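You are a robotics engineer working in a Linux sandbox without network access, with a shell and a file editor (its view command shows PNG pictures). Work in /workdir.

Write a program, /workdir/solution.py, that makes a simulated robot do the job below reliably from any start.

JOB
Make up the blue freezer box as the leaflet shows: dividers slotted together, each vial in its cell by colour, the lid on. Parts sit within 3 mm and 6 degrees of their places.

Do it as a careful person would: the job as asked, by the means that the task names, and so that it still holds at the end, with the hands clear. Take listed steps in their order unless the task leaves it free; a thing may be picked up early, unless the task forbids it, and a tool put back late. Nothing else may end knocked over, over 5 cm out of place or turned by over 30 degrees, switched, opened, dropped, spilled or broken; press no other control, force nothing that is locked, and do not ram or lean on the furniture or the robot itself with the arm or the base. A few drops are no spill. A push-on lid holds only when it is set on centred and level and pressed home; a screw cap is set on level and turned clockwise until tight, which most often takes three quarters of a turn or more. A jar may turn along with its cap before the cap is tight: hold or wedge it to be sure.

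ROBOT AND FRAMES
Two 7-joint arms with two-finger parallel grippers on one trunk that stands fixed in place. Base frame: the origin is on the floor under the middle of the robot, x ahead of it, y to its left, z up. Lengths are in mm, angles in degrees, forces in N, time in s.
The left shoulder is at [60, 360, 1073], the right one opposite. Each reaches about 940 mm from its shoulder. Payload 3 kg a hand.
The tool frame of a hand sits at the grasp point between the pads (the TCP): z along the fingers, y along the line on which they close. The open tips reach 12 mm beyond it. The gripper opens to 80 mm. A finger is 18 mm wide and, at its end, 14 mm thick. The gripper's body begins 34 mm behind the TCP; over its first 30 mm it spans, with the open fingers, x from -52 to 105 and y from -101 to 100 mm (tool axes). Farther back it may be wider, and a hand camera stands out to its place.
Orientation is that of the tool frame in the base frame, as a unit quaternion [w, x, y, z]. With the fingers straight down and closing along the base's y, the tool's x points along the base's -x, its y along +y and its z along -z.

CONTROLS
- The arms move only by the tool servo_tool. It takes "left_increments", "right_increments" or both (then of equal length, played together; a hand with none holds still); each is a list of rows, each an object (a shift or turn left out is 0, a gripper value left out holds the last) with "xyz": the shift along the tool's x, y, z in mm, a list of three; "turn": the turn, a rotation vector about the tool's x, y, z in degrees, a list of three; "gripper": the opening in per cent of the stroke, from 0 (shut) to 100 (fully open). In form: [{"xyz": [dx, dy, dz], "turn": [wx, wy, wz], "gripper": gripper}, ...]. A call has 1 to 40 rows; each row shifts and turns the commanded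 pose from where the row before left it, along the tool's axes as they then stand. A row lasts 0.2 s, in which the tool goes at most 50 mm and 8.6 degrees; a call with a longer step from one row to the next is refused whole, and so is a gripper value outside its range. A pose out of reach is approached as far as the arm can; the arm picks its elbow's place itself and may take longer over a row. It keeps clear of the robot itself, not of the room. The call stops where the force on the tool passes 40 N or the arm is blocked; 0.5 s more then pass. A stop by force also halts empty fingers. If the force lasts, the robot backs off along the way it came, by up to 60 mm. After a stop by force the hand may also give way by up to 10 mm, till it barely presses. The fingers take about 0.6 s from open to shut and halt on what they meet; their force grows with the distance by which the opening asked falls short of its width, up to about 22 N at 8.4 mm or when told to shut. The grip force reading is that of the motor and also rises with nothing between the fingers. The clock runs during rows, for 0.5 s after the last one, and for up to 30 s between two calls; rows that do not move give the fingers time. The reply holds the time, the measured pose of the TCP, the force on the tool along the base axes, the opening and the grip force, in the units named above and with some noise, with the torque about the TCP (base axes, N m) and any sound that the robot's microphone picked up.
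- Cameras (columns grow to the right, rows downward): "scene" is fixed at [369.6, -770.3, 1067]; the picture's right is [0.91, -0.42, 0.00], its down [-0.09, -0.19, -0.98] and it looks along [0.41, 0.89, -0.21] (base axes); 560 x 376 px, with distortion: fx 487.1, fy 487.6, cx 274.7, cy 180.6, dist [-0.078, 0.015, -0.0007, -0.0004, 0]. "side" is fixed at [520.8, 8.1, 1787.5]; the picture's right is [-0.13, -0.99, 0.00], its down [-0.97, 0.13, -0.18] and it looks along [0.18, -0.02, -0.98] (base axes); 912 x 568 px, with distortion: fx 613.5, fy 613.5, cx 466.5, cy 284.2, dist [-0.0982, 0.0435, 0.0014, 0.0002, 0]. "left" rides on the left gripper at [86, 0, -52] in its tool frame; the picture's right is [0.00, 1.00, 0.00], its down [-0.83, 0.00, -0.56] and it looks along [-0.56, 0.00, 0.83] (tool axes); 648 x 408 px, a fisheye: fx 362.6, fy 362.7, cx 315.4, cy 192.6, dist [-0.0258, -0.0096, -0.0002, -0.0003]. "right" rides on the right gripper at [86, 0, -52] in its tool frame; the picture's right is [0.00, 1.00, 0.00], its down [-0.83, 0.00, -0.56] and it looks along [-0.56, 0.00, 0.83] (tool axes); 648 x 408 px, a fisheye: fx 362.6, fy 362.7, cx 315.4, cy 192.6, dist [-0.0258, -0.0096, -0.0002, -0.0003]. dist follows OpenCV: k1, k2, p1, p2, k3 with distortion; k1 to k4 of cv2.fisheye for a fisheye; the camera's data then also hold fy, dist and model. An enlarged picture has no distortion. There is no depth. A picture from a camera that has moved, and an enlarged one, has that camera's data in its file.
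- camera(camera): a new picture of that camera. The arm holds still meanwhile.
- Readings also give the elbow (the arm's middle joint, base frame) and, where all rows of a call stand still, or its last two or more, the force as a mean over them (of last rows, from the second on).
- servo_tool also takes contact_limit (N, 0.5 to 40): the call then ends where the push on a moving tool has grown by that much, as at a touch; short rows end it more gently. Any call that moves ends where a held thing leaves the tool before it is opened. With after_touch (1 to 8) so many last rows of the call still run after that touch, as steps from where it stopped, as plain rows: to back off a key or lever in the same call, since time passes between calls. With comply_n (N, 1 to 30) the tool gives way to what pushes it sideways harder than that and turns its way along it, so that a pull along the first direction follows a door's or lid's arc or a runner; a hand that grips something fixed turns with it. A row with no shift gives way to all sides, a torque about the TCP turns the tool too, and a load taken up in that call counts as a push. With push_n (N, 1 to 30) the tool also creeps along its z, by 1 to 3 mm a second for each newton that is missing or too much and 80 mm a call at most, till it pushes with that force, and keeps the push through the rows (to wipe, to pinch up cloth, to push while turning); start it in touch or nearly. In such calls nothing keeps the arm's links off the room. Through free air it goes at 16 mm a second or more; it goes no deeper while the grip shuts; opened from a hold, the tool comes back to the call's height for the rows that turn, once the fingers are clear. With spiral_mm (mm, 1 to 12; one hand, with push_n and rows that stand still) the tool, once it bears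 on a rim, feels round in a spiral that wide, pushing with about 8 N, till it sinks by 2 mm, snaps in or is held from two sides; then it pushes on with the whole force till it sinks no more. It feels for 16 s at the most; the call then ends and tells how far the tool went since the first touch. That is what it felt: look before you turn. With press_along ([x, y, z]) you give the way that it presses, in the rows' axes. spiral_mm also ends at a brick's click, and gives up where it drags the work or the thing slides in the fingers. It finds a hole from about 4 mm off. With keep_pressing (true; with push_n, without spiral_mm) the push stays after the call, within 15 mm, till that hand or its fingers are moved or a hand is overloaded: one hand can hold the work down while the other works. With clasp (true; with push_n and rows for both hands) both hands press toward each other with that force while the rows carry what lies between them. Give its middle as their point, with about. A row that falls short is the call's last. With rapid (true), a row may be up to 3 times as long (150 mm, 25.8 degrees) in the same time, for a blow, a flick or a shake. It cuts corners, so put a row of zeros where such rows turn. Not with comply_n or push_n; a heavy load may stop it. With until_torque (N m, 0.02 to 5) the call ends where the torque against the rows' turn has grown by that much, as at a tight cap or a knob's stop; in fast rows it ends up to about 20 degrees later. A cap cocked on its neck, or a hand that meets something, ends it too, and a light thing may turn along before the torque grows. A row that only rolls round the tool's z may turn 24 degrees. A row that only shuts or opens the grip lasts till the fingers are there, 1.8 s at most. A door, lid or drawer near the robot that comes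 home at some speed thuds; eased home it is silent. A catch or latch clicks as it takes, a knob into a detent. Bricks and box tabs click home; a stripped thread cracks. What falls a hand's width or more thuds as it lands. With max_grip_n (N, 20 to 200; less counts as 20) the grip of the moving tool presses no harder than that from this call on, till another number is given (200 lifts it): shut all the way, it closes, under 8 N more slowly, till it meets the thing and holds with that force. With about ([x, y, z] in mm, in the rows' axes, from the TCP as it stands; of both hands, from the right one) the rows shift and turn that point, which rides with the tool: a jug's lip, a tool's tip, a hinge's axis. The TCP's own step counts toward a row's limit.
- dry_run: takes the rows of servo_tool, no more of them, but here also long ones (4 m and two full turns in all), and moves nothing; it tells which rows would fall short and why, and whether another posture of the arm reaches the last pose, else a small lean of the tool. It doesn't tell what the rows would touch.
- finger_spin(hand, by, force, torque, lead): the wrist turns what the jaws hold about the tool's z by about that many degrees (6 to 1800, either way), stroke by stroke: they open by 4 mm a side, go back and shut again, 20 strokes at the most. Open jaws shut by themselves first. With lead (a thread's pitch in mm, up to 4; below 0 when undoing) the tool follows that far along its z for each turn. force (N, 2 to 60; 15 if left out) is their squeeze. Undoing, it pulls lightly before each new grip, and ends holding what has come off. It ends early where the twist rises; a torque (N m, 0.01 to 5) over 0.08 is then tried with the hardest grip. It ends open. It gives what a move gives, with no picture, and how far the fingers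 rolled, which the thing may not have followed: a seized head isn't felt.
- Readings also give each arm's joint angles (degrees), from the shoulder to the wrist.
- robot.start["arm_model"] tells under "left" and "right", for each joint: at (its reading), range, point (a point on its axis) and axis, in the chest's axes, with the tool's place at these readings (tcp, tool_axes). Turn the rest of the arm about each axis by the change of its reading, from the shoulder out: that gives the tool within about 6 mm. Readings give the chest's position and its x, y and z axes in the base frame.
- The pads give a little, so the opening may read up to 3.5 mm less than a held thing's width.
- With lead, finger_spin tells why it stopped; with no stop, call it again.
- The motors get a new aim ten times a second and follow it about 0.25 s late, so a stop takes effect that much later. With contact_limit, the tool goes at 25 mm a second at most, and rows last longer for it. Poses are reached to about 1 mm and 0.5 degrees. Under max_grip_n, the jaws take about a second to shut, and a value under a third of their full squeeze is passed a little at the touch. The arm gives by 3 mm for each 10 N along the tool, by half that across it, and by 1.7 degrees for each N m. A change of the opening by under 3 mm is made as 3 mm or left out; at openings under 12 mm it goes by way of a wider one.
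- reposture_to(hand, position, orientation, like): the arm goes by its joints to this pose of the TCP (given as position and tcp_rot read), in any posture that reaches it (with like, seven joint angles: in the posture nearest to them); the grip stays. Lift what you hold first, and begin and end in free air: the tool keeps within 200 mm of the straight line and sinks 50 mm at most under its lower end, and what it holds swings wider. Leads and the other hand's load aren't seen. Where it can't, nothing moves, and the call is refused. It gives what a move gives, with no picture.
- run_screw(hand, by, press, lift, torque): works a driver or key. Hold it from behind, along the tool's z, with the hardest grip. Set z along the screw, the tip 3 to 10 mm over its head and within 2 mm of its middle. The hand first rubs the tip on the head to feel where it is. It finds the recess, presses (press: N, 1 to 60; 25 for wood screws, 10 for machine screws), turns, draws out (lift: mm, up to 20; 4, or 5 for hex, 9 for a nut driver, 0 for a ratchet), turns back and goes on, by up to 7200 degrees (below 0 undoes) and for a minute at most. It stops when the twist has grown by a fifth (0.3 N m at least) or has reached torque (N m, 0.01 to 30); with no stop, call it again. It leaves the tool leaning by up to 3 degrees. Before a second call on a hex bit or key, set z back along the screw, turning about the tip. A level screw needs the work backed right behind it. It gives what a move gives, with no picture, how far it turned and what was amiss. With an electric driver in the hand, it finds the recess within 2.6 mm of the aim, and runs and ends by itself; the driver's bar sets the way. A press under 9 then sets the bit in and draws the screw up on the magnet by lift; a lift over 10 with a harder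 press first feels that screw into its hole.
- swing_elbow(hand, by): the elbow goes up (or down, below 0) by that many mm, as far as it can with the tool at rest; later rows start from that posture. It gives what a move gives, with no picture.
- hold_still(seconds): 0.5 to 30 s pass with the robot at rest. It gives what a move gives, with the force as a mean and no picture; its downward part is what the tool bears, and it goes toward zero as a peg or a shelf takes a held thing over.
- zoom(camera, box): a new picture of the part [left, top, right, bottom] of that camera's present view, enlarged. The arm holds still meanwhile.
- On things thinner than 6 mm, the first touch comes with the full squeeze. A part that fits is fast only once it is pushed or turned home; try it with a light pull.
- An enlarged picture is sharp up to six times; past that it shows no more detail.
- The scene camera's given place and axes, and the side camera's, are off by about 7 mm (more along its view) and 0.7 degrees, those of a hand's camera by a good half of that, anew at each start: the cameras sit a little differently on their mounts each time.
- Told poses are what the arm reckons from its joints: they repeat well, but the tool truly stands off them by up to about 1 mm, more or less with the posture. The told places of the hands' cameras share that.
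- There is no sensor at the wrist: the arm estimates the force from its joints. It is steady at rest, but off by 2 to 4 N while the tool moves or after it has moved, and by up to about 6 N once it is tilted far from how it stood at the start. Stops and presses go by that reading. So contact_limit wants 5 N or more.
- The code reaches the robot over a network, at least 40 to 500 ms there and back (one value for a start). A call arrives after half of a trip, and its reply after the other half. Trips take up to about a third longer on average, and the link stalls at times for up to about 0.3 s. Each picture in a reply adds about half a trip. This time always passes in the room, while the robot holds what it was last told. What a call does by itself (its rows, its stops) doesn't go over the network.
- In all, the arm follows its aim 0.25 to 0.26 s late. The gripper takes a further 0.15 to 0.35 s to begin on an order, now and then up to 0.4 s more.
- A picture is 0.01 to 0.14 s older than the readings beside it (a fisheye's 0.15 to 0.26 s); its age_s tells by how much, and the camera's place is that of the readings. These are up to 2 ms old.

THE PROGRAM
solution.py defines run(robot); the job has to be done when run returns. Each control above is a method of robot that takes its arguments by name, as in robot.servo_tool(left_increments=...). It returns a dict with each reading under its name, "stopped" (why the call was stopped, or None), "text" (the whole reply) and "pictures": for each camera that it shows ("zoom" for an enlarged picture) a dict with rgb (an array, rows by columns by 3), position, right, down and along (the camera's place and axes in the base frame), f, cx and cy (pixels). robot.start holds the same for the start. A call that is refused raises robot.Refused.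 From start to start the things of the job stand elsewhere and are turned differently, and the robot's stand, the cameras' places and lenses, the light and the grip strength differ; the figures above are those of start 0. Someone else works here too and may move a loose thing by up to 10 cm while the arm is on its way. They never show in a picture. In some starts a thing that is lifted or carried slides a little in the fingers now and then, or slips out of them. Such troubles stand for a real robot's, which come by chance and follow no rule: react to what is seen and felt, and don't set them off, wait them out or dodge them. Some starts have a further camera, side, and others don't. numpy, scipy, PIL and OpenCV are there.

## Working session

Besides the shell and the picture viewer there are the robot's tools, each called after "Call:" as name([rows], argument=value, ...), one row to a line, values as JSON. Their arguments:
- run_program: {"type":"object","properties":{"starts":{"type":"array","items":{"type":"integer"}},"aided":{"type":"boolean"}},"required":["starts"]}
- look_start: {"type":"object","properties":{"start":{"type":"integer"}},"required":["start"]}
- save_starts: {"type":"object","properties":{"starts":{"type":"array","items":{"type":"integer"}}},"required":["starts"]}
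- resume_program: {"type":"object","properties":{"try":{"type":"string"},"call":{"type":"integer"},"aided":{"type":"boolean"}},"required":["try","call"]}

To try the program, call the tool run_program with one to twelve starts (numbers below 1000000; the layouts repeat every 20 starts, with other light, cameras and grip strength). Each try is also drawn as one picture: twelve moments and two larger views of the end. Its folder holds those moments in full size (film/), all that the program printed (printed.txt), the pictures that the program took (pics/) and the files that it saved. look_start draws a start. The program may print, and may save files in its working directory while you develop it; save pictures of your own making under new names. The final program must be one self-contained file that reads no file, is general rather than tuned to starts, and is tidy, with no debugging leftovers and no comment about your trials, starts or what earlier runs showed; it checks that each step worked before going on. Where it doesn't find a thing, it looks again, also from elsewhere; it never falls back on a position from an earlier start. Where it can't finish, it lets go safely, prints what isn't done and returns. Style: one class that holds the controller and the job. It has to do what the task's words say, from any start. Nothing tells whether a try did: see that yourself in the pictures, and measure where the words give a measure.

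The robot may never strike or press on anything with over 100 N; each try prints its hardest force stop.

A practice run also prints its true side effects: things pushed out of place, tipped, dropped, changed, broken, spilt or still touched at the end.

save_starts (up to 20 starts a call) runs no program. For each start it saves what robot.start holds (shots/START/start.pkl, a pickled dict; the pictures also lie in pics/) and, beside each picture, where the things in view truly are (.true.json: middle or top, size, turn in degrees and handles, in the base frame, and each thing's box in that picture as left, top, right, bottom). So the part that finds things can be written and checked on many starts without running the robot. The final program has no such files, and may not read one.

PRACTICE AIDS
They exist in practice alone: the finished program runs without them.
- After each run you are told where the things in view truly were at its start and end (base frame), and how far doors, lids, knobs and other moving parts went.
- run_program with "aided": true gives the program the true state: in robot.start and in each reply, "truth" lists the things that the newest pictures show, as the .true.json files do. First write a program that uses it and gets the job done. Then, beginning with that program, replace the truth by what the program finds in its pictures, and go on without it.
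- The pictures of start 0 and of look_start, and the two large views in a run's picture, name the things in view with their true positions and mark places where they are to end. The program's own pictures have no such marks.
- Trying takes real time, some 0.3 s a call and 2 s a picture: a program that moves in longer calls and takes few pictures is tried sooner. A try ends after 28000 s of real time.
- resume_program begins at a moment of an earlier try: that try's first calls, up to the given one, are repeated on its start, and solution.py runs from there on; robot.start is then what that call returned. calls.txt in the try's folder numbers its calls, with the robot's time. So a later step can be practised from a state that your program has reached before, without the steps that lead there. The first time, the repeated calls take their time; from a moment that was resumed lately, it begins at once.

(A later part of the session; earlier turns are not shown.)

```bash
cd /workdir; ls; wc -l src/*.py dev/*.py
```

```text
dev
pics
runs
shots
solution.py
src
start0
  634 src/a_core.py
   83 dev/base.py
   30 dev/col.py
   24 dev/dv.py
    9 dev/g1.py
   58 dev/g2.py
   18 dev/g3.py
   15 dev/g4.py
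   29 dev/g5.py
   12 dev/mont.py
   10 dev/summ.py
   14 dev/summ2.py
   10 dev/t1.py
   59 dev/vis.py
 1005 total
```

```bash
cd /workdir; cat src/a_core.py
```

```text
"""Make up the blue freezer box: long dividers, short dividers, vials, lid.

Every part has a small edge model that is fitted to the pictures of the hand
cameras. Over the box, the carrying hand and the free hand both look at the
part and the box, so each part is aimed by where it truly hangs in the fingers.
Lengths are in mm, angles in degrees; a pose is a 4 x 4 matrix in the base frame.
"""
import itertools
import math
from types import SimpleNamespace

import cv2
import numpy as np
from numpy.linalg import inv, norm
from scipy.optimize import least_squares
from scipy.spatial.transform import Rotation

HANDS = ("left", "right")
OTHER = {"left": "right", "right": "left"}


# ---------------------------------------------------------------- frames

def frame(position=(0, 0, 0), turn=(0, 0, 0)):
    pose = np.eye(4)
    pose[:3, :3] = cv2.Rodrigues(np.radians(np.asarray(turn, float)))[0]
    pose[:3, 3] = position
    return pose


def spin(angle):
    return frame(turn=(0, 0, angle))


def raised(pose, height):
    return frame((0, 0, height)) @ pose


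def moved(pose, points):
    return np.asarray(points, float) @ pose[:3, :3].T + pose[:3, 3]


def turn_of(pose):
    return Rotation.from_matrix(pose[:3, :3]).as_rotvec(degrees=True)


def yaw_of(pose):
    return math.degrees(math.atan2(pose[1, 0], pose[0, 0]))


def lean_of(pose):
    return math.degrees(math.acos(np.clip(pose[2, 2], -1, 1)))


def level(pose):
    return frame(pose[:3, 3], (0, 0, yaw_of(pose)))


def along(axis, position):
    """A pose whose z is the axis and whose y is level."""
    lean = math.degrees(math.atan2(math.hypot(axis[0], axis[1]), axis[2]))
    heading = math.degrees(math.atan2(axis[1], axis[0]))
    return frame(position, (0, 0, heading)) @ frame(turn=(0, lean, 0))


# ---------------------------------------------------------------- the kit
# A thing's x is its length, its z is up and its origin lies in its underside
# (the box's on its inner floor).

PITCH = 22.5
BOX_FLOOR = 20.0
BOX_SHOULDER = 20.0
BOX_RIM = 32.0
BOARD_TOP = 10.0
DIVIDER_HEIGHT = 40.0
VIAL_HEIGHT = 62.0
VIAL_RADIUS = 8.0
CAP_HEIGHT = 14.0
CAP_RADIUS = 8.65
LID_HEIGHT = 52.0
HANDLE_TOP = 66.0

# The leaflet's view from above, as cells to the right of and beyond the middle one.
PATTERN = {(0, 0): "green", (-1, 1): "red", (1, 1): "purple", (-2, 0): "yellow",
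           (2, 0): "yellow", (-1, -1): "purple", (1, -1): "red"}
HOLDERS = (("long divider", 0, 32), ("long divider", 0, 70),
           ("short divider", 45, -50), ("short divider", -45, -50),
           ("short divider", 45, -10), ("short divider", -45, -10))
HUES = {"red": (0, 14), "yellow": (49, 14), "green": (140, 22),
        "purple": (277, 24), "blue": (220, 17)}


def pieces(lines, longest=9.0):
    """Cuts lines into short pieces, as an array n x 2 x 3."""
    out = []
    for start, end in np.asarray(lines, float):
        marks = np.linspace(start, end, 1 + math.ceil(norm(end - start) / longest))
        out += zip(marks[:-1], marks[1:])
    return np.array(out).reshape(-1, 2, 3)


def outline(half_x, half_y, z, x=0, y=0, corner=3):
    a, b = half_x - corner, half_y - corner
    return ([[(x - a, y + s * half_y, z), (x + a, y + s * half_y, z)] for s in (-1, 1)]
            + [[(x + s * half_x, y - b, z), (x + s * half_x, y + b, z)] for s in (-1, 1)])


def uprights(half_x, half_y, low, high):
    return [[(x, y, low), (x, y, high)] for x in (-half_x, half_x) for y in (-half_y, half_y)]


def cuboid(half_x, half_y, low, high, x=0, y=0):
    return [(x - half_x, y - half_y, low), (x + half_x, y + half_y, high)]


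def shape(lines, solids, middle, rough=(), clear=()):
    """Rough lines serve the search only; clear solids hide nothing."""
    return SimpleNamespace(
        edges=pieces(lines), rough=pieces(rough), middle=np.array([0, 0, middle], float),
        opaque=np.array(solids, float), solids=np.array(list(solids) + list(clear), float))


def divider_shape(half, slots, slots_up):
    def z(height):
        return height if slots_up else DIVIDER_HEIGHT - height

    ends = [-half] + [s + side for s in slots for side in (-1.6, 1.6)] + [half]
    flat = [((-half + 2, z(0)), (half - 2, z(0)))]
    solids = [cuboid(half, 1, *sorted((z(0), z(19.5))))]
    for left, right in zip(ends[::2], ends[1::2]):
        flat.append(((left + 2, z(40)), (right - 2, z(40))))
        flat += [((x, z(2 if abs(x) == half else 21)), (x, z(36.5))) for x in (left, right)]
        solids.append(cuboid((right - left) / 2, 1, *sorted((z(19.5), z(40))), (left + right) / 2))
    lines = [[(x, y, height) for x, height in line] for line in flat for y in (-1, 1)]
    return shape(lines, solids, 30)


def kit_shapes():
    walls = ([cuboid(58.25, 1.1, 0, BOX_RIM, 0, y) for y in (-34.65, 34.65)]
             + [cuboid(1.1, 35.75, 0, BOX_RIM, x, 0) for x in (-57.15, 57.15)])
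    holders = [(60 if kind == "long divider" else 37.5, 6, x, y) for kind, x, y in HOLDERS]
    return {
        "box": shape(
            outline(58.25, 35.75, BOX_RIM) + outline(56.05, 33.55, BOX_RIM)
            + outline(61, 38.5, BOX_SHOULDER),
            walls + [cuboid(61, 38.5, 0, BOX_SHOULDER), cuboid(75.75, 55.6, -BOX_FLOOR, 8)],
            BOX_RIM, rough=outline(75.75, 55.6, 8) + outline(61.6, 39.1, 8)),
        "long divider": divider_shape(54.65, PITCH * np.arange(-1.5, 2), True),
        "short divider": divider_shape(32.15, PITCH * np.arange(-0.5, 1), False),
        "vial": shape([], [cuboid(7.5, 7.5, 0, VIAL_HEIGHT)], VIAL_HEIGHT - CAP_HEIGHT / 2),
        "lid": shape(
            outline(61.5, 39, LID_HEIGHT) + outline(61.5, 39, 0) + uprights(61.5, 39, 3, 49)
            + 2 * (outline(21.6, 5.6, HANDLE_TOP - 0.4, corner=1.5)
                   + outline(21.6, 5.6, LID_HEIGHT + 0.4, corner=1.5)
                   + uprights(21.6, 5.6, LID_HEIGHT + 2, HANDLE_TOP - 2)),
            [cuboid(21.6, 5.6, LID_HEIGHT, HANDLE_TOP - 0.4)], 59,
            clear=[cuboid(61.5, 39, 0, LID_HEIGHT)]),
        "divider board": shape(
            outline(95, 90, BOARD_TOP)
            + [line for a, b, x, y in holders for line in outline(a, b, 22, x, y)],
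            [cuboid(95, 90, 0, BOARD_TOP)] + [cuboid(a, b, 0, 22, x, y) for a, b, x, y in holders],
            BOARD_TOP),
        "vial board": shape(
            outline(85, 100, BOARD_TOP) + outline(76, 33, 30, 0, -47),
            [cuboid(85, 100, 0, BOARD_TOP), cuboid(76, 33, 0, 30, 0, -47)], BOARD_TOP),
        "leaflet": shape([], [cuboid(215, 20, 0, 300, 0, 20)], 0),
    }


SHAPES = kit_shapes()


def thing(kind, pose, colour=None):
    return SimpleNamespace(kind=kind, pose=pose, colour=colour, shape=SHAPES[kind])


def middle_of(item):
    return moved(item.pose, item.shape.middle)


def vial_edges(eye):
    """The outline of a vial as it shows from a point in its own frame."""
    heading, away = math.atan2(eye[1], eye[0]), math.hypot(eye[0], eye[1])
    neck = VIAL_HEIGHT - CAP_HEIGHT

    def point(radius, angle, z):
        return radius * math.cos(heading + angle), radius * math.sin(heading + angle), z

    lines = []
    for radius, low, high in ((VIAL_RADIUS, 1.5, neck), (CAP_RADIUS, neck, VIAL_HEIGHT)):
        side = math.acos(min(1.0, radius / away))
        top = high - 1
        if high == neck and eye[2] > neck:
            top -= 3.5 * (eye[2] - neck) / away
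        if top > low + 3:
            lines += [[point(radius, s * side, low + 1), point(radius, s * side, top)]
                      for s in (-1, 1)]
    for radius, z, whole in ((VIAL_RADIUS, 0, eye[2] < 0), (CAP_RADIUS, neck, False),
                             (CAP_RADIUS, VIAL_HEIGHT, eye[2] > VIAL_HEIGHT)):
        if z == 0 and away < 0.25 * eye[2]:
            continue
        angles = np.radians(np.arange(-180, 181, 30) if whole else np.arange(-75, 76, 30))
        lines += [[point(1.02 * radius, a, z), point(1.02 * radius, b, z)]
                  for a, b in zip(angles[:-1], angles[1:])]
    return pieces(lines, 7.0)


# ---------------------------------------------------------------- the hand
# In the tool frame.

FINGERS_DOWN = frame(turn=(0, 180, 0))
PAD_MIDDLE = 3.25
CAMERA = frame((86, 0, -52), (0, -34.2, 0)) @ spin(90)


def finger_solids(opening):
    parts = ((9, 0, 14, -5.5, 9), (6, 0, 14, 9, 12), (9.5, 8, 18, -9, -5.5),
             (10, 10, 21.5, -15, -9), (11, 10, 25.5, -36, -15))
    return [cuboid(x, (outer - inner) / 2, low, high, 0, s * (opening + inner + outer) / 2)
            for x, inner, outer, low, high in parts for s in (-1, 1)]


PALM_SOLIDS = [cuboid(17, 101, -40, -34), cuboid(23, 101, -128, -40), cuboid(44, 44, -210, -105),
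               cuboid(12, 17, -84, -46, -42), cuboid(5, 16, -85, -49, 93),
               cuboid(12, 16, -78, -58, 93), cuboid(19, 16, -73, -65, 92),
               cuboid(25, 6, -100, -72, 50)]


def surface_points(solids, spacing):
    points = []
    for low, high in np.asarray(solids, float):
        axes = [np.linspace(a, b, 1 + math.ceil((b - a) / spacing)) for a, b in zip(low, high)]
        grid = np.stack(np.meshgrid(*axes), -1).reshape(-1, 3)
        points.append(grid[((grid == low) | (grid == high)).any(1)])
    return np.vstack(points)


PALM_POINTS = surface_points(PALM_SOLIDS, 11.0)
SHUT_FINGER_POINTS = surface_points(finger_solids(0.01), 4.0)


def finger_points(opening):
    return SHUT_FINGER_POINTS + np.sign(SHUT_FINGER_POINTS) * (0, opening / 2, 0)


def distances(points, item):
    """How far each point lies outside of the thing; below zero inside."""
    local = moved(inv(item.pose), points)
    if item.kind == "vial":
        over = np.stack([np.hypot(local[:, 0], local[:, 1]) - CAP_RADIUS,
                         np.abs(local[:, 2] - VIAL_HEIGHT / 2) - VIAL_HEIGHT / 2], -1)[:, None]
    else:
        solids = item.shape.solids
        over = np.maximum(solids[:, 0] - local[:, None], local[:, None] - solids[:, 1])
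    return (norm(np.maximum(over, 0), axis=-1) + np.minimum(over.max(-1), 0)).min(1)


def clearance(points, things, bench, enough=15.0):
    """The least distance from the points to the things and the bench, up to enough."""
    least = min(enough, points[:, 2].min() - bench)
    for item in things:
        solids = item.shape.solids
        bounds = zip(solids[:, 0].min(0), solids[:, 1].max(0))
        corners = moved(item.pose, list(itertools.product(*bounds)))
        near = ((points > corners.min(0) - enough) & (points < corners.max(0) + enough)).all(1)
        if near.any():
            least = min(least, distances(points[near], item).min())
    return least


# ---------------------------------------------------------------- pictures

def make_view(picture, mount):
    told = np.eye(4)
    u, _, vt = np.linalg.svd(np.array([picture["right"], picture["down"], picture["along"]]).T)
    told[:3, :3], told[:3, 3] = u @ vt, picture["position"]
    rgb = np.ascontiguousarray(picture["rgb"][..., :3])
    return SimpleNamespace(
        rgb=rgb, told=told, pose=told @ mount, hands=[],
        tones=cv2.GaussianBlur(np.sqrt(rgb.astype(np.float32) + 8), (0, 0), 0.7),
        focal=np.array([picture["f"], picture.get("fy", picture["f"])]),
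        centre=np.array([picture["cx"], picture["cy"]]), size=np.array(rgb.shape[1::-1]),
        fisheye=picture["dist"] if picture.get("model") == "fisheye" else None)


def fisheye_gain(view, angle):
    return 1 + sum(k * angle ** (2 * n + 2) for n, k in enumerate(view.fisheye))


def project(view, points):
    local = (np.asarray(points, float) - view.pose[:3, 3]) @ view.pose[:3, :3]
    if view.fisheye is None:
        scale = 1 / np.maximum(local[..., 2], 1.0)
    else:
        off = np.hypot(local[..., 0], local[..., 1]) + 1e-9
        angle = np.minimum(np.arctan2(off, local[..., 2]), 1.5)
        scale = angle * fisheye_gain(view, angle) / off
    return view.centre + view.focal * local[..., :2] * scale[..., None]


def rays(view, pixels):
    flat = (np.asarray(pixels, float) - view.centre) / view.focal
    off = norm(flat, axis=-1, keepdims=True) + 1e-9
    angle = np.arctan(off)
    if view.fisheye is not None:
        for _ in range(8):
            angle = off / fisheye_gain(view, angle)
    return np.concatenate([flat / off * np.sin(angle), np.cos(angle)], -1) @ view.pose[:3, :3].T


def on_plane(view, pixels, height):
    way = rays(view, pixels)
    return view.pose[:3, 3] + way * (height - view.pose[2, 3]) / np.minimum(way[..., 2:], -0.05)


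def inside(view, pixels, margin=2):
    return ((pixels >= margin) & (pixels < view.size - margin)).all(-1)


def sample(image, pixels):
    grid = pixels.reshape(-1, pixels.shape[-2], 2).astype(np.float32)
    out = cv2.remap(image, grid[..., 0], grid[..., 1], cv2.INTER_CUBIC,
                    borderMode=cv2.BORDER_REPLICATE)
    return out.reshape(pixels.shape[:-1] + image.shape[2:])


def hidden(view, points, things):
    """Which points have a thing or a hand between them and the camera."""
    out = np.zeros(len(points), bool)
    for pose, solids in [(item.pose, item.shape.opaque) for item in things] + view.hands:
        back = inv(pose)
        start = moved(back, points)[:, None]
        way = moved(back, view.pose[:3, 3]) - start + 1e-9
        a, b = (solids[:, 0] + 0.12 - start) / way, (solids[:, 1] - 0.12 - start) / way
        enter, leave = np.minimum(a, b).max(-1), np.maximum(a, b).min(-1)
        out |= ((enter < leave) & (leave > 0) & (enter < 1)).any(1)
    return out


def visible_edges(view, item, others, rough=False):
    if item.kind == "vial":
        edges = vial_edges(moved(inv(item.pose), view.pose[:3, 3]))
    else:
        edges = np.vstack([item.shape.edges, item.shape.rough]) if rough else item.shape.edges
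        others = others + [item]
    ends = moved(item.pose, edges)
    pixels = project(view, ends)
    keep = inside(view, pixels).all(1) & (norm(pixels[:, 1] - pixels[:, 0], axis=1) > 2)
    return edges[keep & ~hidden(view, ends.reshape(-1, 3), others).reshape(-1, 2).any(1)]


def scan(view, ends, reach):
    """Looks across each piece for image edges, up to reach pixels to both sides."""
    shares = np.linspace(0.06, 0.94, 8)[:, None]
    line = project(view, ends[:, :1] + (ends[:, 1:] - ends[:, :1]) * shares)
    normal = (line[:, -1] - line[:, 0])[:, ::-1] * (-1, 1)
    normal /= norm(normal, axis=1, keepdims=True) + 1e-9
    offsets = 0.5 * np.arange(-2 * math.ceil(reach) - 2, 2 * math.ceil(reach) + 3)
    tones = sample(view.tones, line[:, :, None] + normal[:, None, None] * offsets[:, None]).mean(1)
    slope = norm(tones[:, 2:] - tones[:, :-2], axis=-1)
    before, at, after = slope[:, :-2], slope[:, 1:-1], slope[:, 2:]
    strength = np.where((at > before) & (at >= after), at ** 2 / (at ** 2 + 0.3 ** 2), 0)
    strength *= 0.7 + 0.3 * np.minimum(at / 2, 1)
    exact = offsets[2:-2] + 0.25 * (before - after) / np.minimum(before - 2 * at + after, -1e-6)
    return SimpleNamespace(normal=normal, offsets=offsets[2:-2], exact=exact, strength=strength)


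def nudged(item, step):
    middle = item.shape.middle
    return item.pose @ frame(middle + step[:3], step[3:]) @ frame(-middle)


def slopes(view, item, edges):
    """Pixels that each piece moves for a unit step of the thing, as an array n x 2 x 6."""
    points = edges.mean(1)
    here = project(view, moved(item.pose, points))
    return np.stack([project(view, moved(nudged(item, step), points)) - here
                     for step in 0.1 * np.eye(6)], -1) / 0.1


def search(views, item, others, spread):
    """Shifts the thing, within the spread, to where most of its edges meet image edges."""
    scans = []
    for view in views:
        edges = visible_edges(view, item, others, rough=True)
        if len(edges):
            gain = slopes(view, item, edges) * spread
            reach = min(90.0, 3 + 1.2 * np.percentile(norm(gain, axis=(1, 2)), 80))
            found = scan(view, moved(item.pose, edges), reach)
            scans.append((np.einsum("ni,nik->nk", found.normal, gain), found.strength))
    if not scans:
        return
    swing = np.maximum(np.sqrt((np.vstack([gain for gain, _ in scans]) ** 2).mean(0)), 0.5)
    random = np.random.default_rng(0)
    steps = np.vstack([np.zeros(6), random.normal(0, 0.5, (12000, 6))])
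    for blur, keep in ((max(2.0, swing.max() / 8), 60), (max(1.5, swing.max() / 16), 25),
                       (1.3, 10), (0.9, 5), (0.9, 1)):
        score = -0.01 * (steps ** 2).sum(1)
        count = sum(len(gain) for gain, _ in scans)
        for gain, strength in scans:
            wide, width = strength.copy(), strength.shape[1]
            for k in range(1, min(width, int(5 * blur))):
                fade = math.exp(-0.5 * (0.5 * k / blur) ** 2)
                wide[:, k:] = np.maximum(wide[:, k:], fade * strength[:, :-k])
                wide[:, :-k] = np.maximum(wide[:, :-k], fade * strength[:, k:])
            wide[:, [0, -1]] = 0
            index = np.clip(np.rint(2 * steps @ gain.T).astype(int) + width // 2, 0, width - 1)
            score += wide[np.arange(len(gain)), index].sum(1) / count
        best = steps[np.argsort(-score)[:keep]]
        jitter = random.normal(0, 1, (4000 // keep, keep, 6)) * np.minimum(0.7 * blur / swing, 0.4)
        steps = np.vstack([best, (best + jitter * random.random((4000 // keep, keep, 1)))
                           .reshape(-1, 6)])
    item.pose = nudged(item, best[0] * spread)


def match(view, item, others, reach):
    """The image edge that lies nearest to each visible piece."""
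    edges = visible_edges(view, item, others)
    if not len(edges):
        return None
    found = scan(view, moved(item.pose, edges), reach)
    pick = (found.strength * np.exp(-2 * (found.offsets / reach) ** 2)).argmax(1)
    rows = np.arange(len(edges))
    offset = found.exact[rows, pick].clip(-reach, reach)
    pixels = project(view, moved(item.pose, edges.mean(1))) + found.normal * offset[:, None]
    return SimpleNamespace(view=view, edges=edges, normal=found.normal, offset=offset,
                           pixels=pixels, strength=found.strength[rows, pick])


def fit(views, item, things, spread):
    """Fits the thing's pose to the views and tells the share of its edges that show there.

    The spread is how far it may be off along and about its own axes.
    """
    spread = np.asarray(spread, float)
    others = [other for other in things if other is not item]
    start = item.pose
    search(views, item, others, spread)
    search(views, item, others, np.minimum(spread, 0.5 + spread / 4))
    for reach in (3, 2, 2, 2):
        matches = [m for m in (match(view, item, others, reach) for view in views) if m]
        if not matches:
            return 0.0
        gain = np.vstack([np.einsum("ni,nik->nk", m.normal, slopes(m.view, item, m.edges))
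                          for m in matches])
        offset = np.concatenate([m.offset for m in matches])
        strength = np.concatenate([m.strength for m in matches])
        gone = inv(start) @ item.pose
        gone = np.r_[moved(gone, item.shape.middle) - item.shape.middle, turn_of(gone)]
        step, hold = np.zeros(6), (2 / spread) ** 2
        for _ in range(4):
            weight = strength / (1 + ((offset - gain @ step) / 0.7) ** 2)
            step = np.linalg.solve(gain.T * weight @ gain + np.diag(hold),
                                   gain.T @ (weight * offset) - hold * gone)
        item.pose = nudged(item, step)
    agree = np.minimum(2 * strength, 1) * np.exp(-0.5 * (offset - gain @ step) ** 2)
    return agree.sum() / max(len(agree), 12)


def colour_mask(rgb, colour):
    hue, saturation, value = cv2.split(cv2.cvtColor(
        cv2.GaussianBlur(rgb, (0, 0), 0.8).astype(np.float32) / 255, cv2.COLOR_RGB2HSV))
    middle, width = HUES[colour]
    strong = (saturation > 0.66) & (value > 0.12)
    if colour != "blue":
        strong |= saturation * value > 0.38
    return strong & (np.abs((hue - middle + 180) % 360 - 180) < width)


def blobs(view, colour):
    """Patches of a colour, each with its outline, its ray and its solid angle."""
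    mask = cv2.morphologyEx(colour_mask(view.rgb, colour).astype(np.uint8), cv2.MORPH_OPEN,
                            np.ones((3, 3), np.uint8))
    out = []
    for contour in cv2.findContours(mask, cv2.RETR_EXTERNAL, cv2.CHAIN_APPROX_NONE)[0]:
        moments = cv2.moments(cv2.convexHull(contour))
        if moments["m00"] >= 12:
            centre = np.array([moments["m10"], moments["m01"]]) / moments["m00"]
            ray, right, below = rays(view, centre + np.array([(0, 0), (1, 0), (0, 1)]))
            area = (moments["m00"] + len(contour) / 2) * norm(np.cross(right - ray, below - ray))
            out.append(SimpleNamespace(view=view, contour=contour[:, 0], ray=ray, area=area))
    return out


def spots(views, colour, areas, miss):
    """Places where patches of a colour and of a size in square mm agree between views."""
    patches = [patch for view in views for patch in blobs(view, colour)]

    def crossing(group):
        across = [np.eye(3) - np.outer(p.ray, p.ray) for p in group]
        return np.linalg.solve(sum(across) + 1e-9 * np.eye(3),
                               sum(a @ p.view.pose[:3, 3] for a, p in zip(across, group)))

    def error(patch, point):
        way = point - patch.view.pose[:3, 3]
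        sized = way @ patch.ray > 0 and areas[0] < patch.area * (way @ way) < areas[1]
        return norm(np.cross(way, patch.ray)) if sized else np.inf

    found = []
    for pair in itertools.combinations(patches, 2):
        if pair[0].view is pair[1].view or pair[0].ray @ pair[1].ray > 0.99:
            continue
        point = crossing(pair)
        if max(error(patch, point) for patch in pair) < miss:
            nearest = [min((p for p in patches if p.view is view), default=None,
                           key=lambda p: error(p, point)) for view in views]
            group = [p for p in nearest if p and error(p, point) < 1.5 * miss]
            point = crossing(group)
            found.append(SimpleNamespace(point=point, patches=group, rank=sum(
                max(0.0, 1 - error(p, point) / (3 * miss)) for p in group)))
    return sorted(found, key=lambda spot: -spot.rank)


def distinct(found):
    """Drops the spots that rest on patches which better spots have used."""
    used, out = set(), []
    for spot in found:
        if sum(id(patch) not in used for patch in spot.patches) >= 2:
            used.update(map(id, spot.patches))
            out.append(spot)
    return out


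def long_way(spot):
    """The heading of the longer side of a spot's outline seen from above."""
    sides = []
    for patch in spot.patches:
        flat = on_plane(patch.view, patch.contour, spot.point[2])[:, :2].astype(np.float32)
        _, (width, height), angle = cv2.minAreaRect(flat)
        sides.append(np.exp(2j * math.radians(angle if width > height else angle + 90)))
    return math.degrees(np.angle(sum(sides))) / 2


def board_guesses(view, kind, height, centre):
    """Poses at which a rectangle of the board's size is warmer in colour than its margin."""
    step, count = 3.0, 200
    marks = step * np.arange(-count, count + 1)
    plane = np.stack(np.broadcast_arrays(centre[0] + marks[None, count // 2:-count // 2],
                                         centre[1] + marks[:, None], height + BOARD_TOP), -1)
    pixels = project(view, plane)
    red, _, blue = cv2.split(sample(view.rgb, pixels).astype(np.float32))
    warmth = (red - blue) / (red + blue + 40)
    seen = inside(view, pixels)
    warmth = np.where(seen, np.clip(warmth - np.median(warmth[seen]), 0, 0.12), 0)
    half = SHAPES[kind].solids[0, 1, :2]
    grid = np.stack(np.meshgrid(*2 * [step * np.arange(-55, 56)]), -1)
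    out = []
    for yaw in range(-180, 0, 4):
        over = (np.abs(grid @ spin(yaw)[:2, :2]) - half).max(-1)
        within, margin = (over < 0) & (over > -25), (over >= 0) & (over < 25)
        kernel = within / within.sum() - margin / margin.sum()
        score = cv2.filter2D(warmth.astype(np.float32), -1, kernel.astype(np.float32),
                             borderType=cv2.BORDER_CONSTANT)
        for _ in range(3):
            row, column = np.unravel_index(score.argmax(), score.shape)
            out.append((score[row, column], (*plane[row, column, :2], height), yaw))
            score[max(row - 35, 0):row + 35, max(column - 35, 0):column + 35] = -1
    guesses = []
    for _, position, yaw in sorted(out, reverse=True):
        if all(norm(pose[:3, 3] - position) > 100 for pose in guesses):
            guesses.append(frame(position, (0, 0, yaw)))
    return guesses[:3]


# ---------------------------------------------------------------- the arm

def make_arm(model, chest):
    axes = np.array(model["axis"], float)
    tool = np.eye(4)
    u, _, vt = np.linalg.svd(np.array(model["tool_axes"]).T)
    tool[:3, :3], tool[:3, 3] = u @ vt, model["tcp"]
    return SimpleNamespace(
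        at=np.array(model["at"]), limits=np.array(model["range"]), chest=chest, tool=tool,
        points=np.array(model["point"], float), axes=axes / norm(axes, axis=1, keepdims=True))


def forward(arm, joints):
    """The tool's pose and each joint's point and axis."""
    pose, points, axes = arm.chest, [], []
    for point, axis, angle in zip(arm.points, arm.axes, joints - arm.at):
        points.append(moved(pose, point))
        axes.append(pose[:3, :3] @ axis)
        link = frame(turn=axis * angle)
        link[:3, 3] = point - link[:3, :3] @ point
        pose = pose @ link
    return pose @ arm.tool, np.array(points), np.array(axes)


def stretch(arm, tool):
    """About how far the wrist is from the shoulder at this pose of the tool."""
    way = moved(arm.chest, arm.points[0]) - (tool[:3, 3] - 207 * tool[:3, 2])
    lengthwise = way @ tool[:3, 2]
    return math.hypot(lengthwise, norm(way - lengthwise * tool[:3, 2]) - 88)


def inverse(arm, tool):
    """Joint angles with the elbow up and room to each limit, or None."""
    way = tool[:3, 3] - moved(arm.chest, arm.points[0])
    heading = math.degrees(math.atan2(way[1], way[0])) * arm.axes[0, 2]
    rest = np.array([heading, 20, 0, 110, 0, 50, 0.0])
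    pull = np.array([0.3, 0.05, 1, 0.05, 0.3, 0.05, 0]) ** 2
    low, high = arm.limits[:, 0] + 8, arm.limits[:, 1] - 8
    low[3] = 36
    joints = rest.copy()
    pose, _, axes = forward(arm, joints)
    joints[6] = math.degrees(math.atan2(np.cross(pose[:3, 1], tool[:3, 1]) @ axes[6],
                                        pose[:3, 1] @ tool[:3, 1]))
    for count in range(45):
        pose, points, axes = forward(arm, joints)
        error = np.r_[(tool[:3, 3] - pose[:3, 3]) / 300,
                      cv2.Rodrigues(tool[:3, :3] @ pose[:3, :3].T)[0].ravel()]
        if count > 14 and norm(error) < 5e-4:
            middle = arm.limits[6].mean()
            joints[6] = (joints[6] - middle + 180) % 360 - 180 + middle
            return joints if low[6] < joints[6] < high[6] else None
        gain = np.vstack([np.cross(axes, pose[:3, 3] - points).T / 300, axes.T])
        weight = pull * (0.02 if count < 14 else 0)
        step = np.linalg.solve(gain.T @ gain + np.diag(weight + 5e-4),
                               gain.T @ error + weight * np.radians(rest - joints))
        joints += np.degrees(step) * min(1, 0.4 / (np.abs(step).max() + 1e-9))
        joints[:6] = joints[:6].clip(low[:6], high[:6])
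    return None


def link_points(points):
    """Points along the forearm and the wrist, which are up to 60 mm thick around them."""
    return np.vstack([np.linspace(points[3], points[4], 7), np.linspace(points[4], points[6], 3)])


def aiming(target, distance, heading, slant):
    """The tool pose whose camera looks at the target, slant degrees off straight down."""
    tool = spin(heading) @ frame(turn=(0, 34.2 - slant, 0)) @ FINGERS_DOWN
    camera = tool @ CAMERA
    return frame(target - distance * camera[:3, 2] - camera[:3, 3]) @ tool
```

```bash
cd /workdir; cat dev/dv.py dev/base.py dev/t1.py dev/mont.py; echo ------; cat solution.py | tail -60; ls runs runs/006_start16 | head -80
```

```text
import sys,json,glob,pickle,time,os
sys.path.insert(0,'/workdir/dev');sys.path.insert(0,'/workdir/src')
from a_core import *
from mont import mont
np.set_printoptions(precision=2,suppress=True,linewidth=170)
def truth(s):
    T={}
    for f in glob.glob(f'/workdir/shots/{s%20}/pics/*.true.json'):
        for t in json.load(open(f))['things']: T[(t['name'],tuple(t['centre']))]=t
    return list(T.values())
def overlay(view,items,things=(),z=1,crop=False):
    im=(255*(view.rgb/255.)**0.65).astype(np.uint8)[...,::-1].copy()
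    im=cv2.resize(im,None,fx=z,fy=z,interpolation=cv2.INTER_CUBIC); allp=[]
    for it in items:
        m=match(view,it,[o for o in things if o is not it],2)
        if m is None: continue
        e=moved(it.pose,m.edges); a=(project(view,e[:,0]*.8+e[:,1]*.2)+.5)*z-.5; b=(project(view,e[:,0]*.2+e[:,1]*.8)+.5)*z-.5
        allp.append(a)
        for i in range(len(a)):
            ok=m.strength[i]>0.3 and abs(m.offset[i])<1
            cv2.line(im,tuple((a[i]*16).astype(int)),tuple((b[i]*16).astype(int)),(0,255,0) if ok else (255,0,255),1,cv2.LINE_AA,4)
    if crop and allp:
        p=np.vstack(allp); lo=np.maximum(p.min(0)-25,0).astype(int); hi=(p.max(0)+25).astype(int); im=im[lo[1]:hi[1],lo[0]:hi[0]]
    return im
import numpy as np, cv2, pickle, math
from scipy.spatial.transform import Rotation as Rot
def quatR(q): return Rot.from_quat([q[1],q[2],q[3],q[0]]).as_matrix()
def down(yaw=0.,pitch=0.):
    return Rot.from_euler('z',yaw,degrees=True).as_matrix()@Rot.from_euler('y',-pitch,degrees=True).as_matrix()@np.diag([-1.,1,-1])
class X:
    def __init__(s,robot):
        s.r=robot; s.last=robot.start; s.n=0
    def pose(s,h): return np.array(s.last[h+'_position'],float),quatR(s.last[h+'_tcp_rot'])
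    def go(s,h,p,R=None,grip=None,step=40,**kw):
        p0,R0=s.pose(h); p=np.array(p,float)
        if R is None: R=R0
        rv=Rot.from_matrix(R0.T@R).as_rotvec(degrees=True)
        n=max(1,int(math.ceil(max(np.linalg.norm(p-p0)/step,np.linalg.norm(rv)/8))))
        rows=[];Rc=R0
        for i in range(n):
            row={'xyz':list(map(float,Rc.T@(p-p0)/n)),'turn':list(map(float,rv/n))}
            if grip is not None: row['gripper']=grip
            rows.append(row); Rc=Rc@Rot.from_rotvec(rv/n,degrees=True).as_matrix()
        s.last=s.r.servo_tool(**{h+'_increments':rows},**kw)
        return s.last
    def save(s,r,name):
        pickle.dump({k:v for k,v in r.items()},open(name+'.pkl','wb'))
    def cam(s,c,name):
        r=s.r.camera(camera=c); s.save(r,name); return r['pictures'][c]
    def zoom(s,c,box,name):
        r=s.r.zoom(camera=c,box=[int(b) for b in box]); s.save(r,name); return r['pictures']['zoom']
    def campose(s,h):
        p,R=s.pose(h); return p+R@CAM_P, R@CAM_R
    def look(s,h,target,dist,yaw,elev):
        "camera at dist from target, looking toward azimuth yaw, elev degrees off the vertical"
        R=down(yaw,elev-34.2)
        c=np.array(target)-R@CAM_R[:,2]*dist
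        p=c-R@CAM_P
        s.go(h,p,R)
        s.last=s.r.hold_still(seconds=0.5)
        print('look',p.round(),'err',(s.pose(h)[0]-p).round(1),s.last['stopped'])
    def zoom_at(s,h,pt,half,name):
        c,Rc=s.campose(h); k=s.r.start['pictures'][h]
        v=Rc.T@(np.array(pt)-c); r=np.hypot(v[0],v[1]); th=np.arctan2(r,v[2])
        u=k['cx']+k['f']*th*v[0]/max(r,1e-9); w=k['cy']+k['f']*th*v[1]/max(r,1e-9)
        a=k['f']*np.arctan(half/np.linalg.norm(v))
        H,W=k['rgb'].shape[:2]
        return s.zoom(h,[max(0,u-a),max(0,w-a),min(W,u+a),min(H,w+a)],name)
CAM_P=np.array([86.,0,-52]); CAM_R=np.array([[0,1,0],[-0.827,0,-0.5623],[-0.5623,0,0.827]]).T
def fk(m,q):
    R=np.eye(3);t=np.zeros(3);P=[];A=[]
    for p,a,d in zip(m['point'],m['axis'],np.radians(q-np.array(m['at']))):
        p=np.array(p);a=np.array(a);a=a/np.linalg.norm(a)
        P.append(R@p+t);A.append(R@a)
        Q=cv2.Rodrigues(a*d)[0]; t=R@(p-Q@p)+t; R=R@Q
    o=np.array([0,0,1073.])
    return R@m['tcp']+t+o,R@np.array(m['tool_axes']).T,np.array(P)+o,np.array(A)
def ik(m,p,R,h):
    sg=-1 if h=='left' else 1
    S=np.array(m['point'][0]); az=math.degrees(math.atan2(p[1]-S[1],p[0]-S[0]))
    rest=np.array([sg*az,20,0,110,0,50,0.]); q=rest.copy()
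    lo,hi=np.array(m['range']).T
    w=np.array([.3,.05,1,.05,.3,.05,0.])
    _,R0,_,A=fk(m,q); q[6]=math.degrees(math.atan2(np.cross(R0[:,1],R[:,1])@A[6],R0[:,1]@R[:,1]))
    for i in range(40):
        p0,R0,P,A=fk(m,q)
        e=np.r_[(p-p0)/300,Rot.from_matrix(R@R0.T).as_rotvec()]
        J=np.vstack([np.cross(A,p0-P).T/300,A.T])
        k=0.02 if i<25 else 1e-5
        d=np.linalg.solve(J.T@J+np.diag(k*w*w+1e-3),J.T@e+k*w*w*np.radians(rest-q))
        q+=np.degrees(d)*min(1,0.4/np.abs(d).max()); q[:6]=q[:6].clip(lo[:6]+4,hi[:6]-4); q[3]=max(q[3],35)
    mid=(lo[6]+hi[6])/2; q[6]=(q[6]-mid+180)%360-180+mid
    return q,np.abs(e).max()*300
def rep(s,h,p,R):
    q,e=ik(s.r.start['arm_model'][h],np.array(p,float),R,h); t=s.last['time']
    qq=Rot.from_matrix(R).as_quat()
    try:
        s.last=s.r.reposture_to(hand=h,position=list(map(float,p)),orientation=[float(qq[i]) for i in (3,0,1,2)],like=list(map(float,q)))
    except s.r.Refused as ex: print('refused',ex)
    print(h,np.round(p),'ik',q.round(),round(e,1),'got',s.last[h+'_joint angles'],(s.pose(h)[0]-p).round(1),'dt',round(s.last['time']-t,1),s.last['stopped'])
X.rep=rep
def look(s,h,target,dist,yaw,elev):
    R=down(yaw,elev-34.2)
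    c=np.array(target)-R@CAM_R[:,2]*dist
    s.rep(h,c-R@CAM_P,R)
    s.last=s.r.hold_still(seconds=0.5)
X.look=look
from dv import *
print(CAMERA.round(3))
for s in range(20):
    d=pickle.load(open(f'shots/{s}/start.pkl','rb')); V=[make_view(d['pictures'][h],np.eye(4)) for h in HANDS]
    t=time.time()
    S=distinct(spots(V,'blue',(5000,16000),12))
    print(s,[(x.point.round(),round(long_way(x)),round(x.rank,2)) for x in S],round(time.time()-t,2))
    T={t['name']:t for t in truth(s)}
    for k,v in (('divider board',V[0]),('vial board',V[1])):
        g=board_guesses(v,k,740,(720,50)); print('    ',k,[(p[:2,3].round(),round(yaw_of(p))) for p in g],T.get(k,{}).get('centre'),T.get(k,{}).get('yaw'))
import sys,cv2,numpy as np
def mont(files,cols,out,w=None):
    ims=[cv2.imread(f) if isinstance(f,str) else f for f in files]
    ims=[i for i in ims if i is not None]
    if w: ims=[cv2.resize(i,(w,int(i.shape[0]*w/i.shape[1])),interpolation=cv2.INTER_AREA if w<i.shape[1] else cv2.INTER_CUBIC) for i in ims]
    H=max(i.shape[0] for i in ims);W=max(i.shape[1] for i in ims)
    rows=(len(ims)+cols-1)//cols
    M=np.zeros((rows*H,cols*W,3),np.uint8)
    for k,i in enumerate(ims): M[k//cols*H:k//cols*H+i.shape[0],k%cols*W:k%cols*W+i.shape[1]]=i
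    cv2.imwrite(out,M)
if __name__=='__main__':
    mont(sys.argv[4:],int(sys.argv[2]),sys.argv[1],int(sys.argv[3]) or None)
------
    o=np.array([0,0,1073.])
    return R@m['tcp']+t+o,R@np.array(m['tool_axes']).T,np.array(P)+o,np.array(A)
def ik(m,p,R,h):
    sg=-1 if h=='left' else 1
    S=np.array(m['point'][0]); az=math.degrees(math.atan2(p[1]-S[1],p[0]-S[0]))
    rest=np.array([sg*az,20,0,110,0,50,0.]); q=rest.copy()
    lo,hi=np.array(m['range']).T
    w=np.array([.3,.05,1,.05,.3,.05,0.])
    _,R0,_,A=fk(m,q); q[6]=math.degrees(math.atan2(np.cross(R0[:,1],R[:,1])@A[6],R0[:,1]@R[:,1]))
    for i in range(40):
        p0,R0,P,A=fk(m,q)
        e=np.r_[(p-p0)/300,Rot.from_matrix(R@R0.T).as_rotvec()]
        J=np.vstack([np.cross(A,p0-P).T/300,A.T])
        k=0.02 if i<25 else 1e-5
        d=np.linalg.solve(J.T@J+np.diag(k*w*w+1e-3),J.T@e+k*w*w*np.radians(rest-q))
        q+=np.degrees(d)*min(1,0.4/np.abs(d).max()); q[:6]=q[:6].clip(lo[:6]+4,hi[:6]-4); q[3]=max(q[3],35)
    mid=(lo[6]+hi[6])/2; q[6]=(q[6]-mid+180)%360-180+mid
    return q,np.abs(e).max()*300
def rep(s,h,p,R):
    q,e=ik(s.r.start['arm_model'][h],np.array(p,float),R,h); t=s.last['time']
    qq=Rot.from_matrix(R).as_quat()
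    try:
        s.last=s.r.reposture_to(hand=h,position=list(map(float,p)),orientation=[float(qq[i]) for i in (3,0,1,2)],like=list(map(float,q)))
    except s.r.Refused as ex: print('refused',ex)
    print(h,np.round(p),'ik',q.round(),round(e,1),'got',s.last[h+'_joint angles'],(s.pose(h)[0]-p).round(1),'dt',round(s.last['time']-t,1),s.last['stopped'])
X.rep=rep
def look(s,h,target,dist,yaw,elev):
    R=down(yaw,elev-34.2)
    c=np.array(target)-R@CAM_R[:,2]*dist
    s.rep(h,c-R@CAM_P,R)
    s.last=s.r.hold_still(seconds=0.5)
X.look=look
def run(robot):
    x=X(robot)
    x.rep('right',[500,-450,1100],down(0))
    def shot(T,d,yaw,el,half,name):
        x.look('left',T,d,yaw,el); x.zoom_at('left',T,half,name)
    shot([651,305,775],240,-176,40,70,'ld1')
    shot([632,303,775],240,-86,34,70,'ld2')
    x.rep('left',[600,200,1000],down(-90))
    L=[661,-143,800]
    shot(L,260,-72,25,85,'lid0')
    shot(L,260,-72,50,85,'lid1')
    shot(L,260,-10,45,85,'lid2')
    shot([611,-160,770],330,-72,25,130,'vb0')
    shot([534,-87,775],200,-60,55,45,'v0')
    shot([560,-160,775],260,-30,50,100,'vb1')
    x.rep('left',[600,200,1000],down(-90))
    x.rep('left',[600,100,1150],down(-90,55))
    x.rep('right',[600,-200,1080],down(0))
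    x.go('right',[600,-200,1080],down(0),grip=30)
    x.cam('left','h0'); x.zoom_at('left',[600,-200,1120],130,'h1'); x.zoom_at('left',[600,-200,1090],45,'h2')
    print(x.last['text'])
    x.go('right',[600,-200,1080],down(90),grip=30)
    x.cam('left','h3'); x.zoom_at('left',[600,-200,1120],130,'h4'); x.zoom_at('left',[600,-200,1090],45,'h5')
    print(x.last['text'])
    x.go('right',[600,-200,1080],down(90),grip=0)
    x.zoom_at('left',[600,-200,1090],45,'h6')
    x.cam('right','f0')
    x.zoom('right',[250,270,390,408],'f1')
runs:
002_start0
003_start16
004_start16
005_start16
006_start16

runs/006_start16:
calls.txt
f0.pkl
f1.pkl
film
film.png
h0.pkl
h1.pkl
h2.pkl
h3.pkl
h4.pkl
h5.pkl
h6.pkl
ld1.pkl
ld2.pkl
lid0.pkl
lid1.pkl
lid2.pkl
pics
printed.txt
solution.py
v0.pkl
vb0.pkl
vb1.pkl
```

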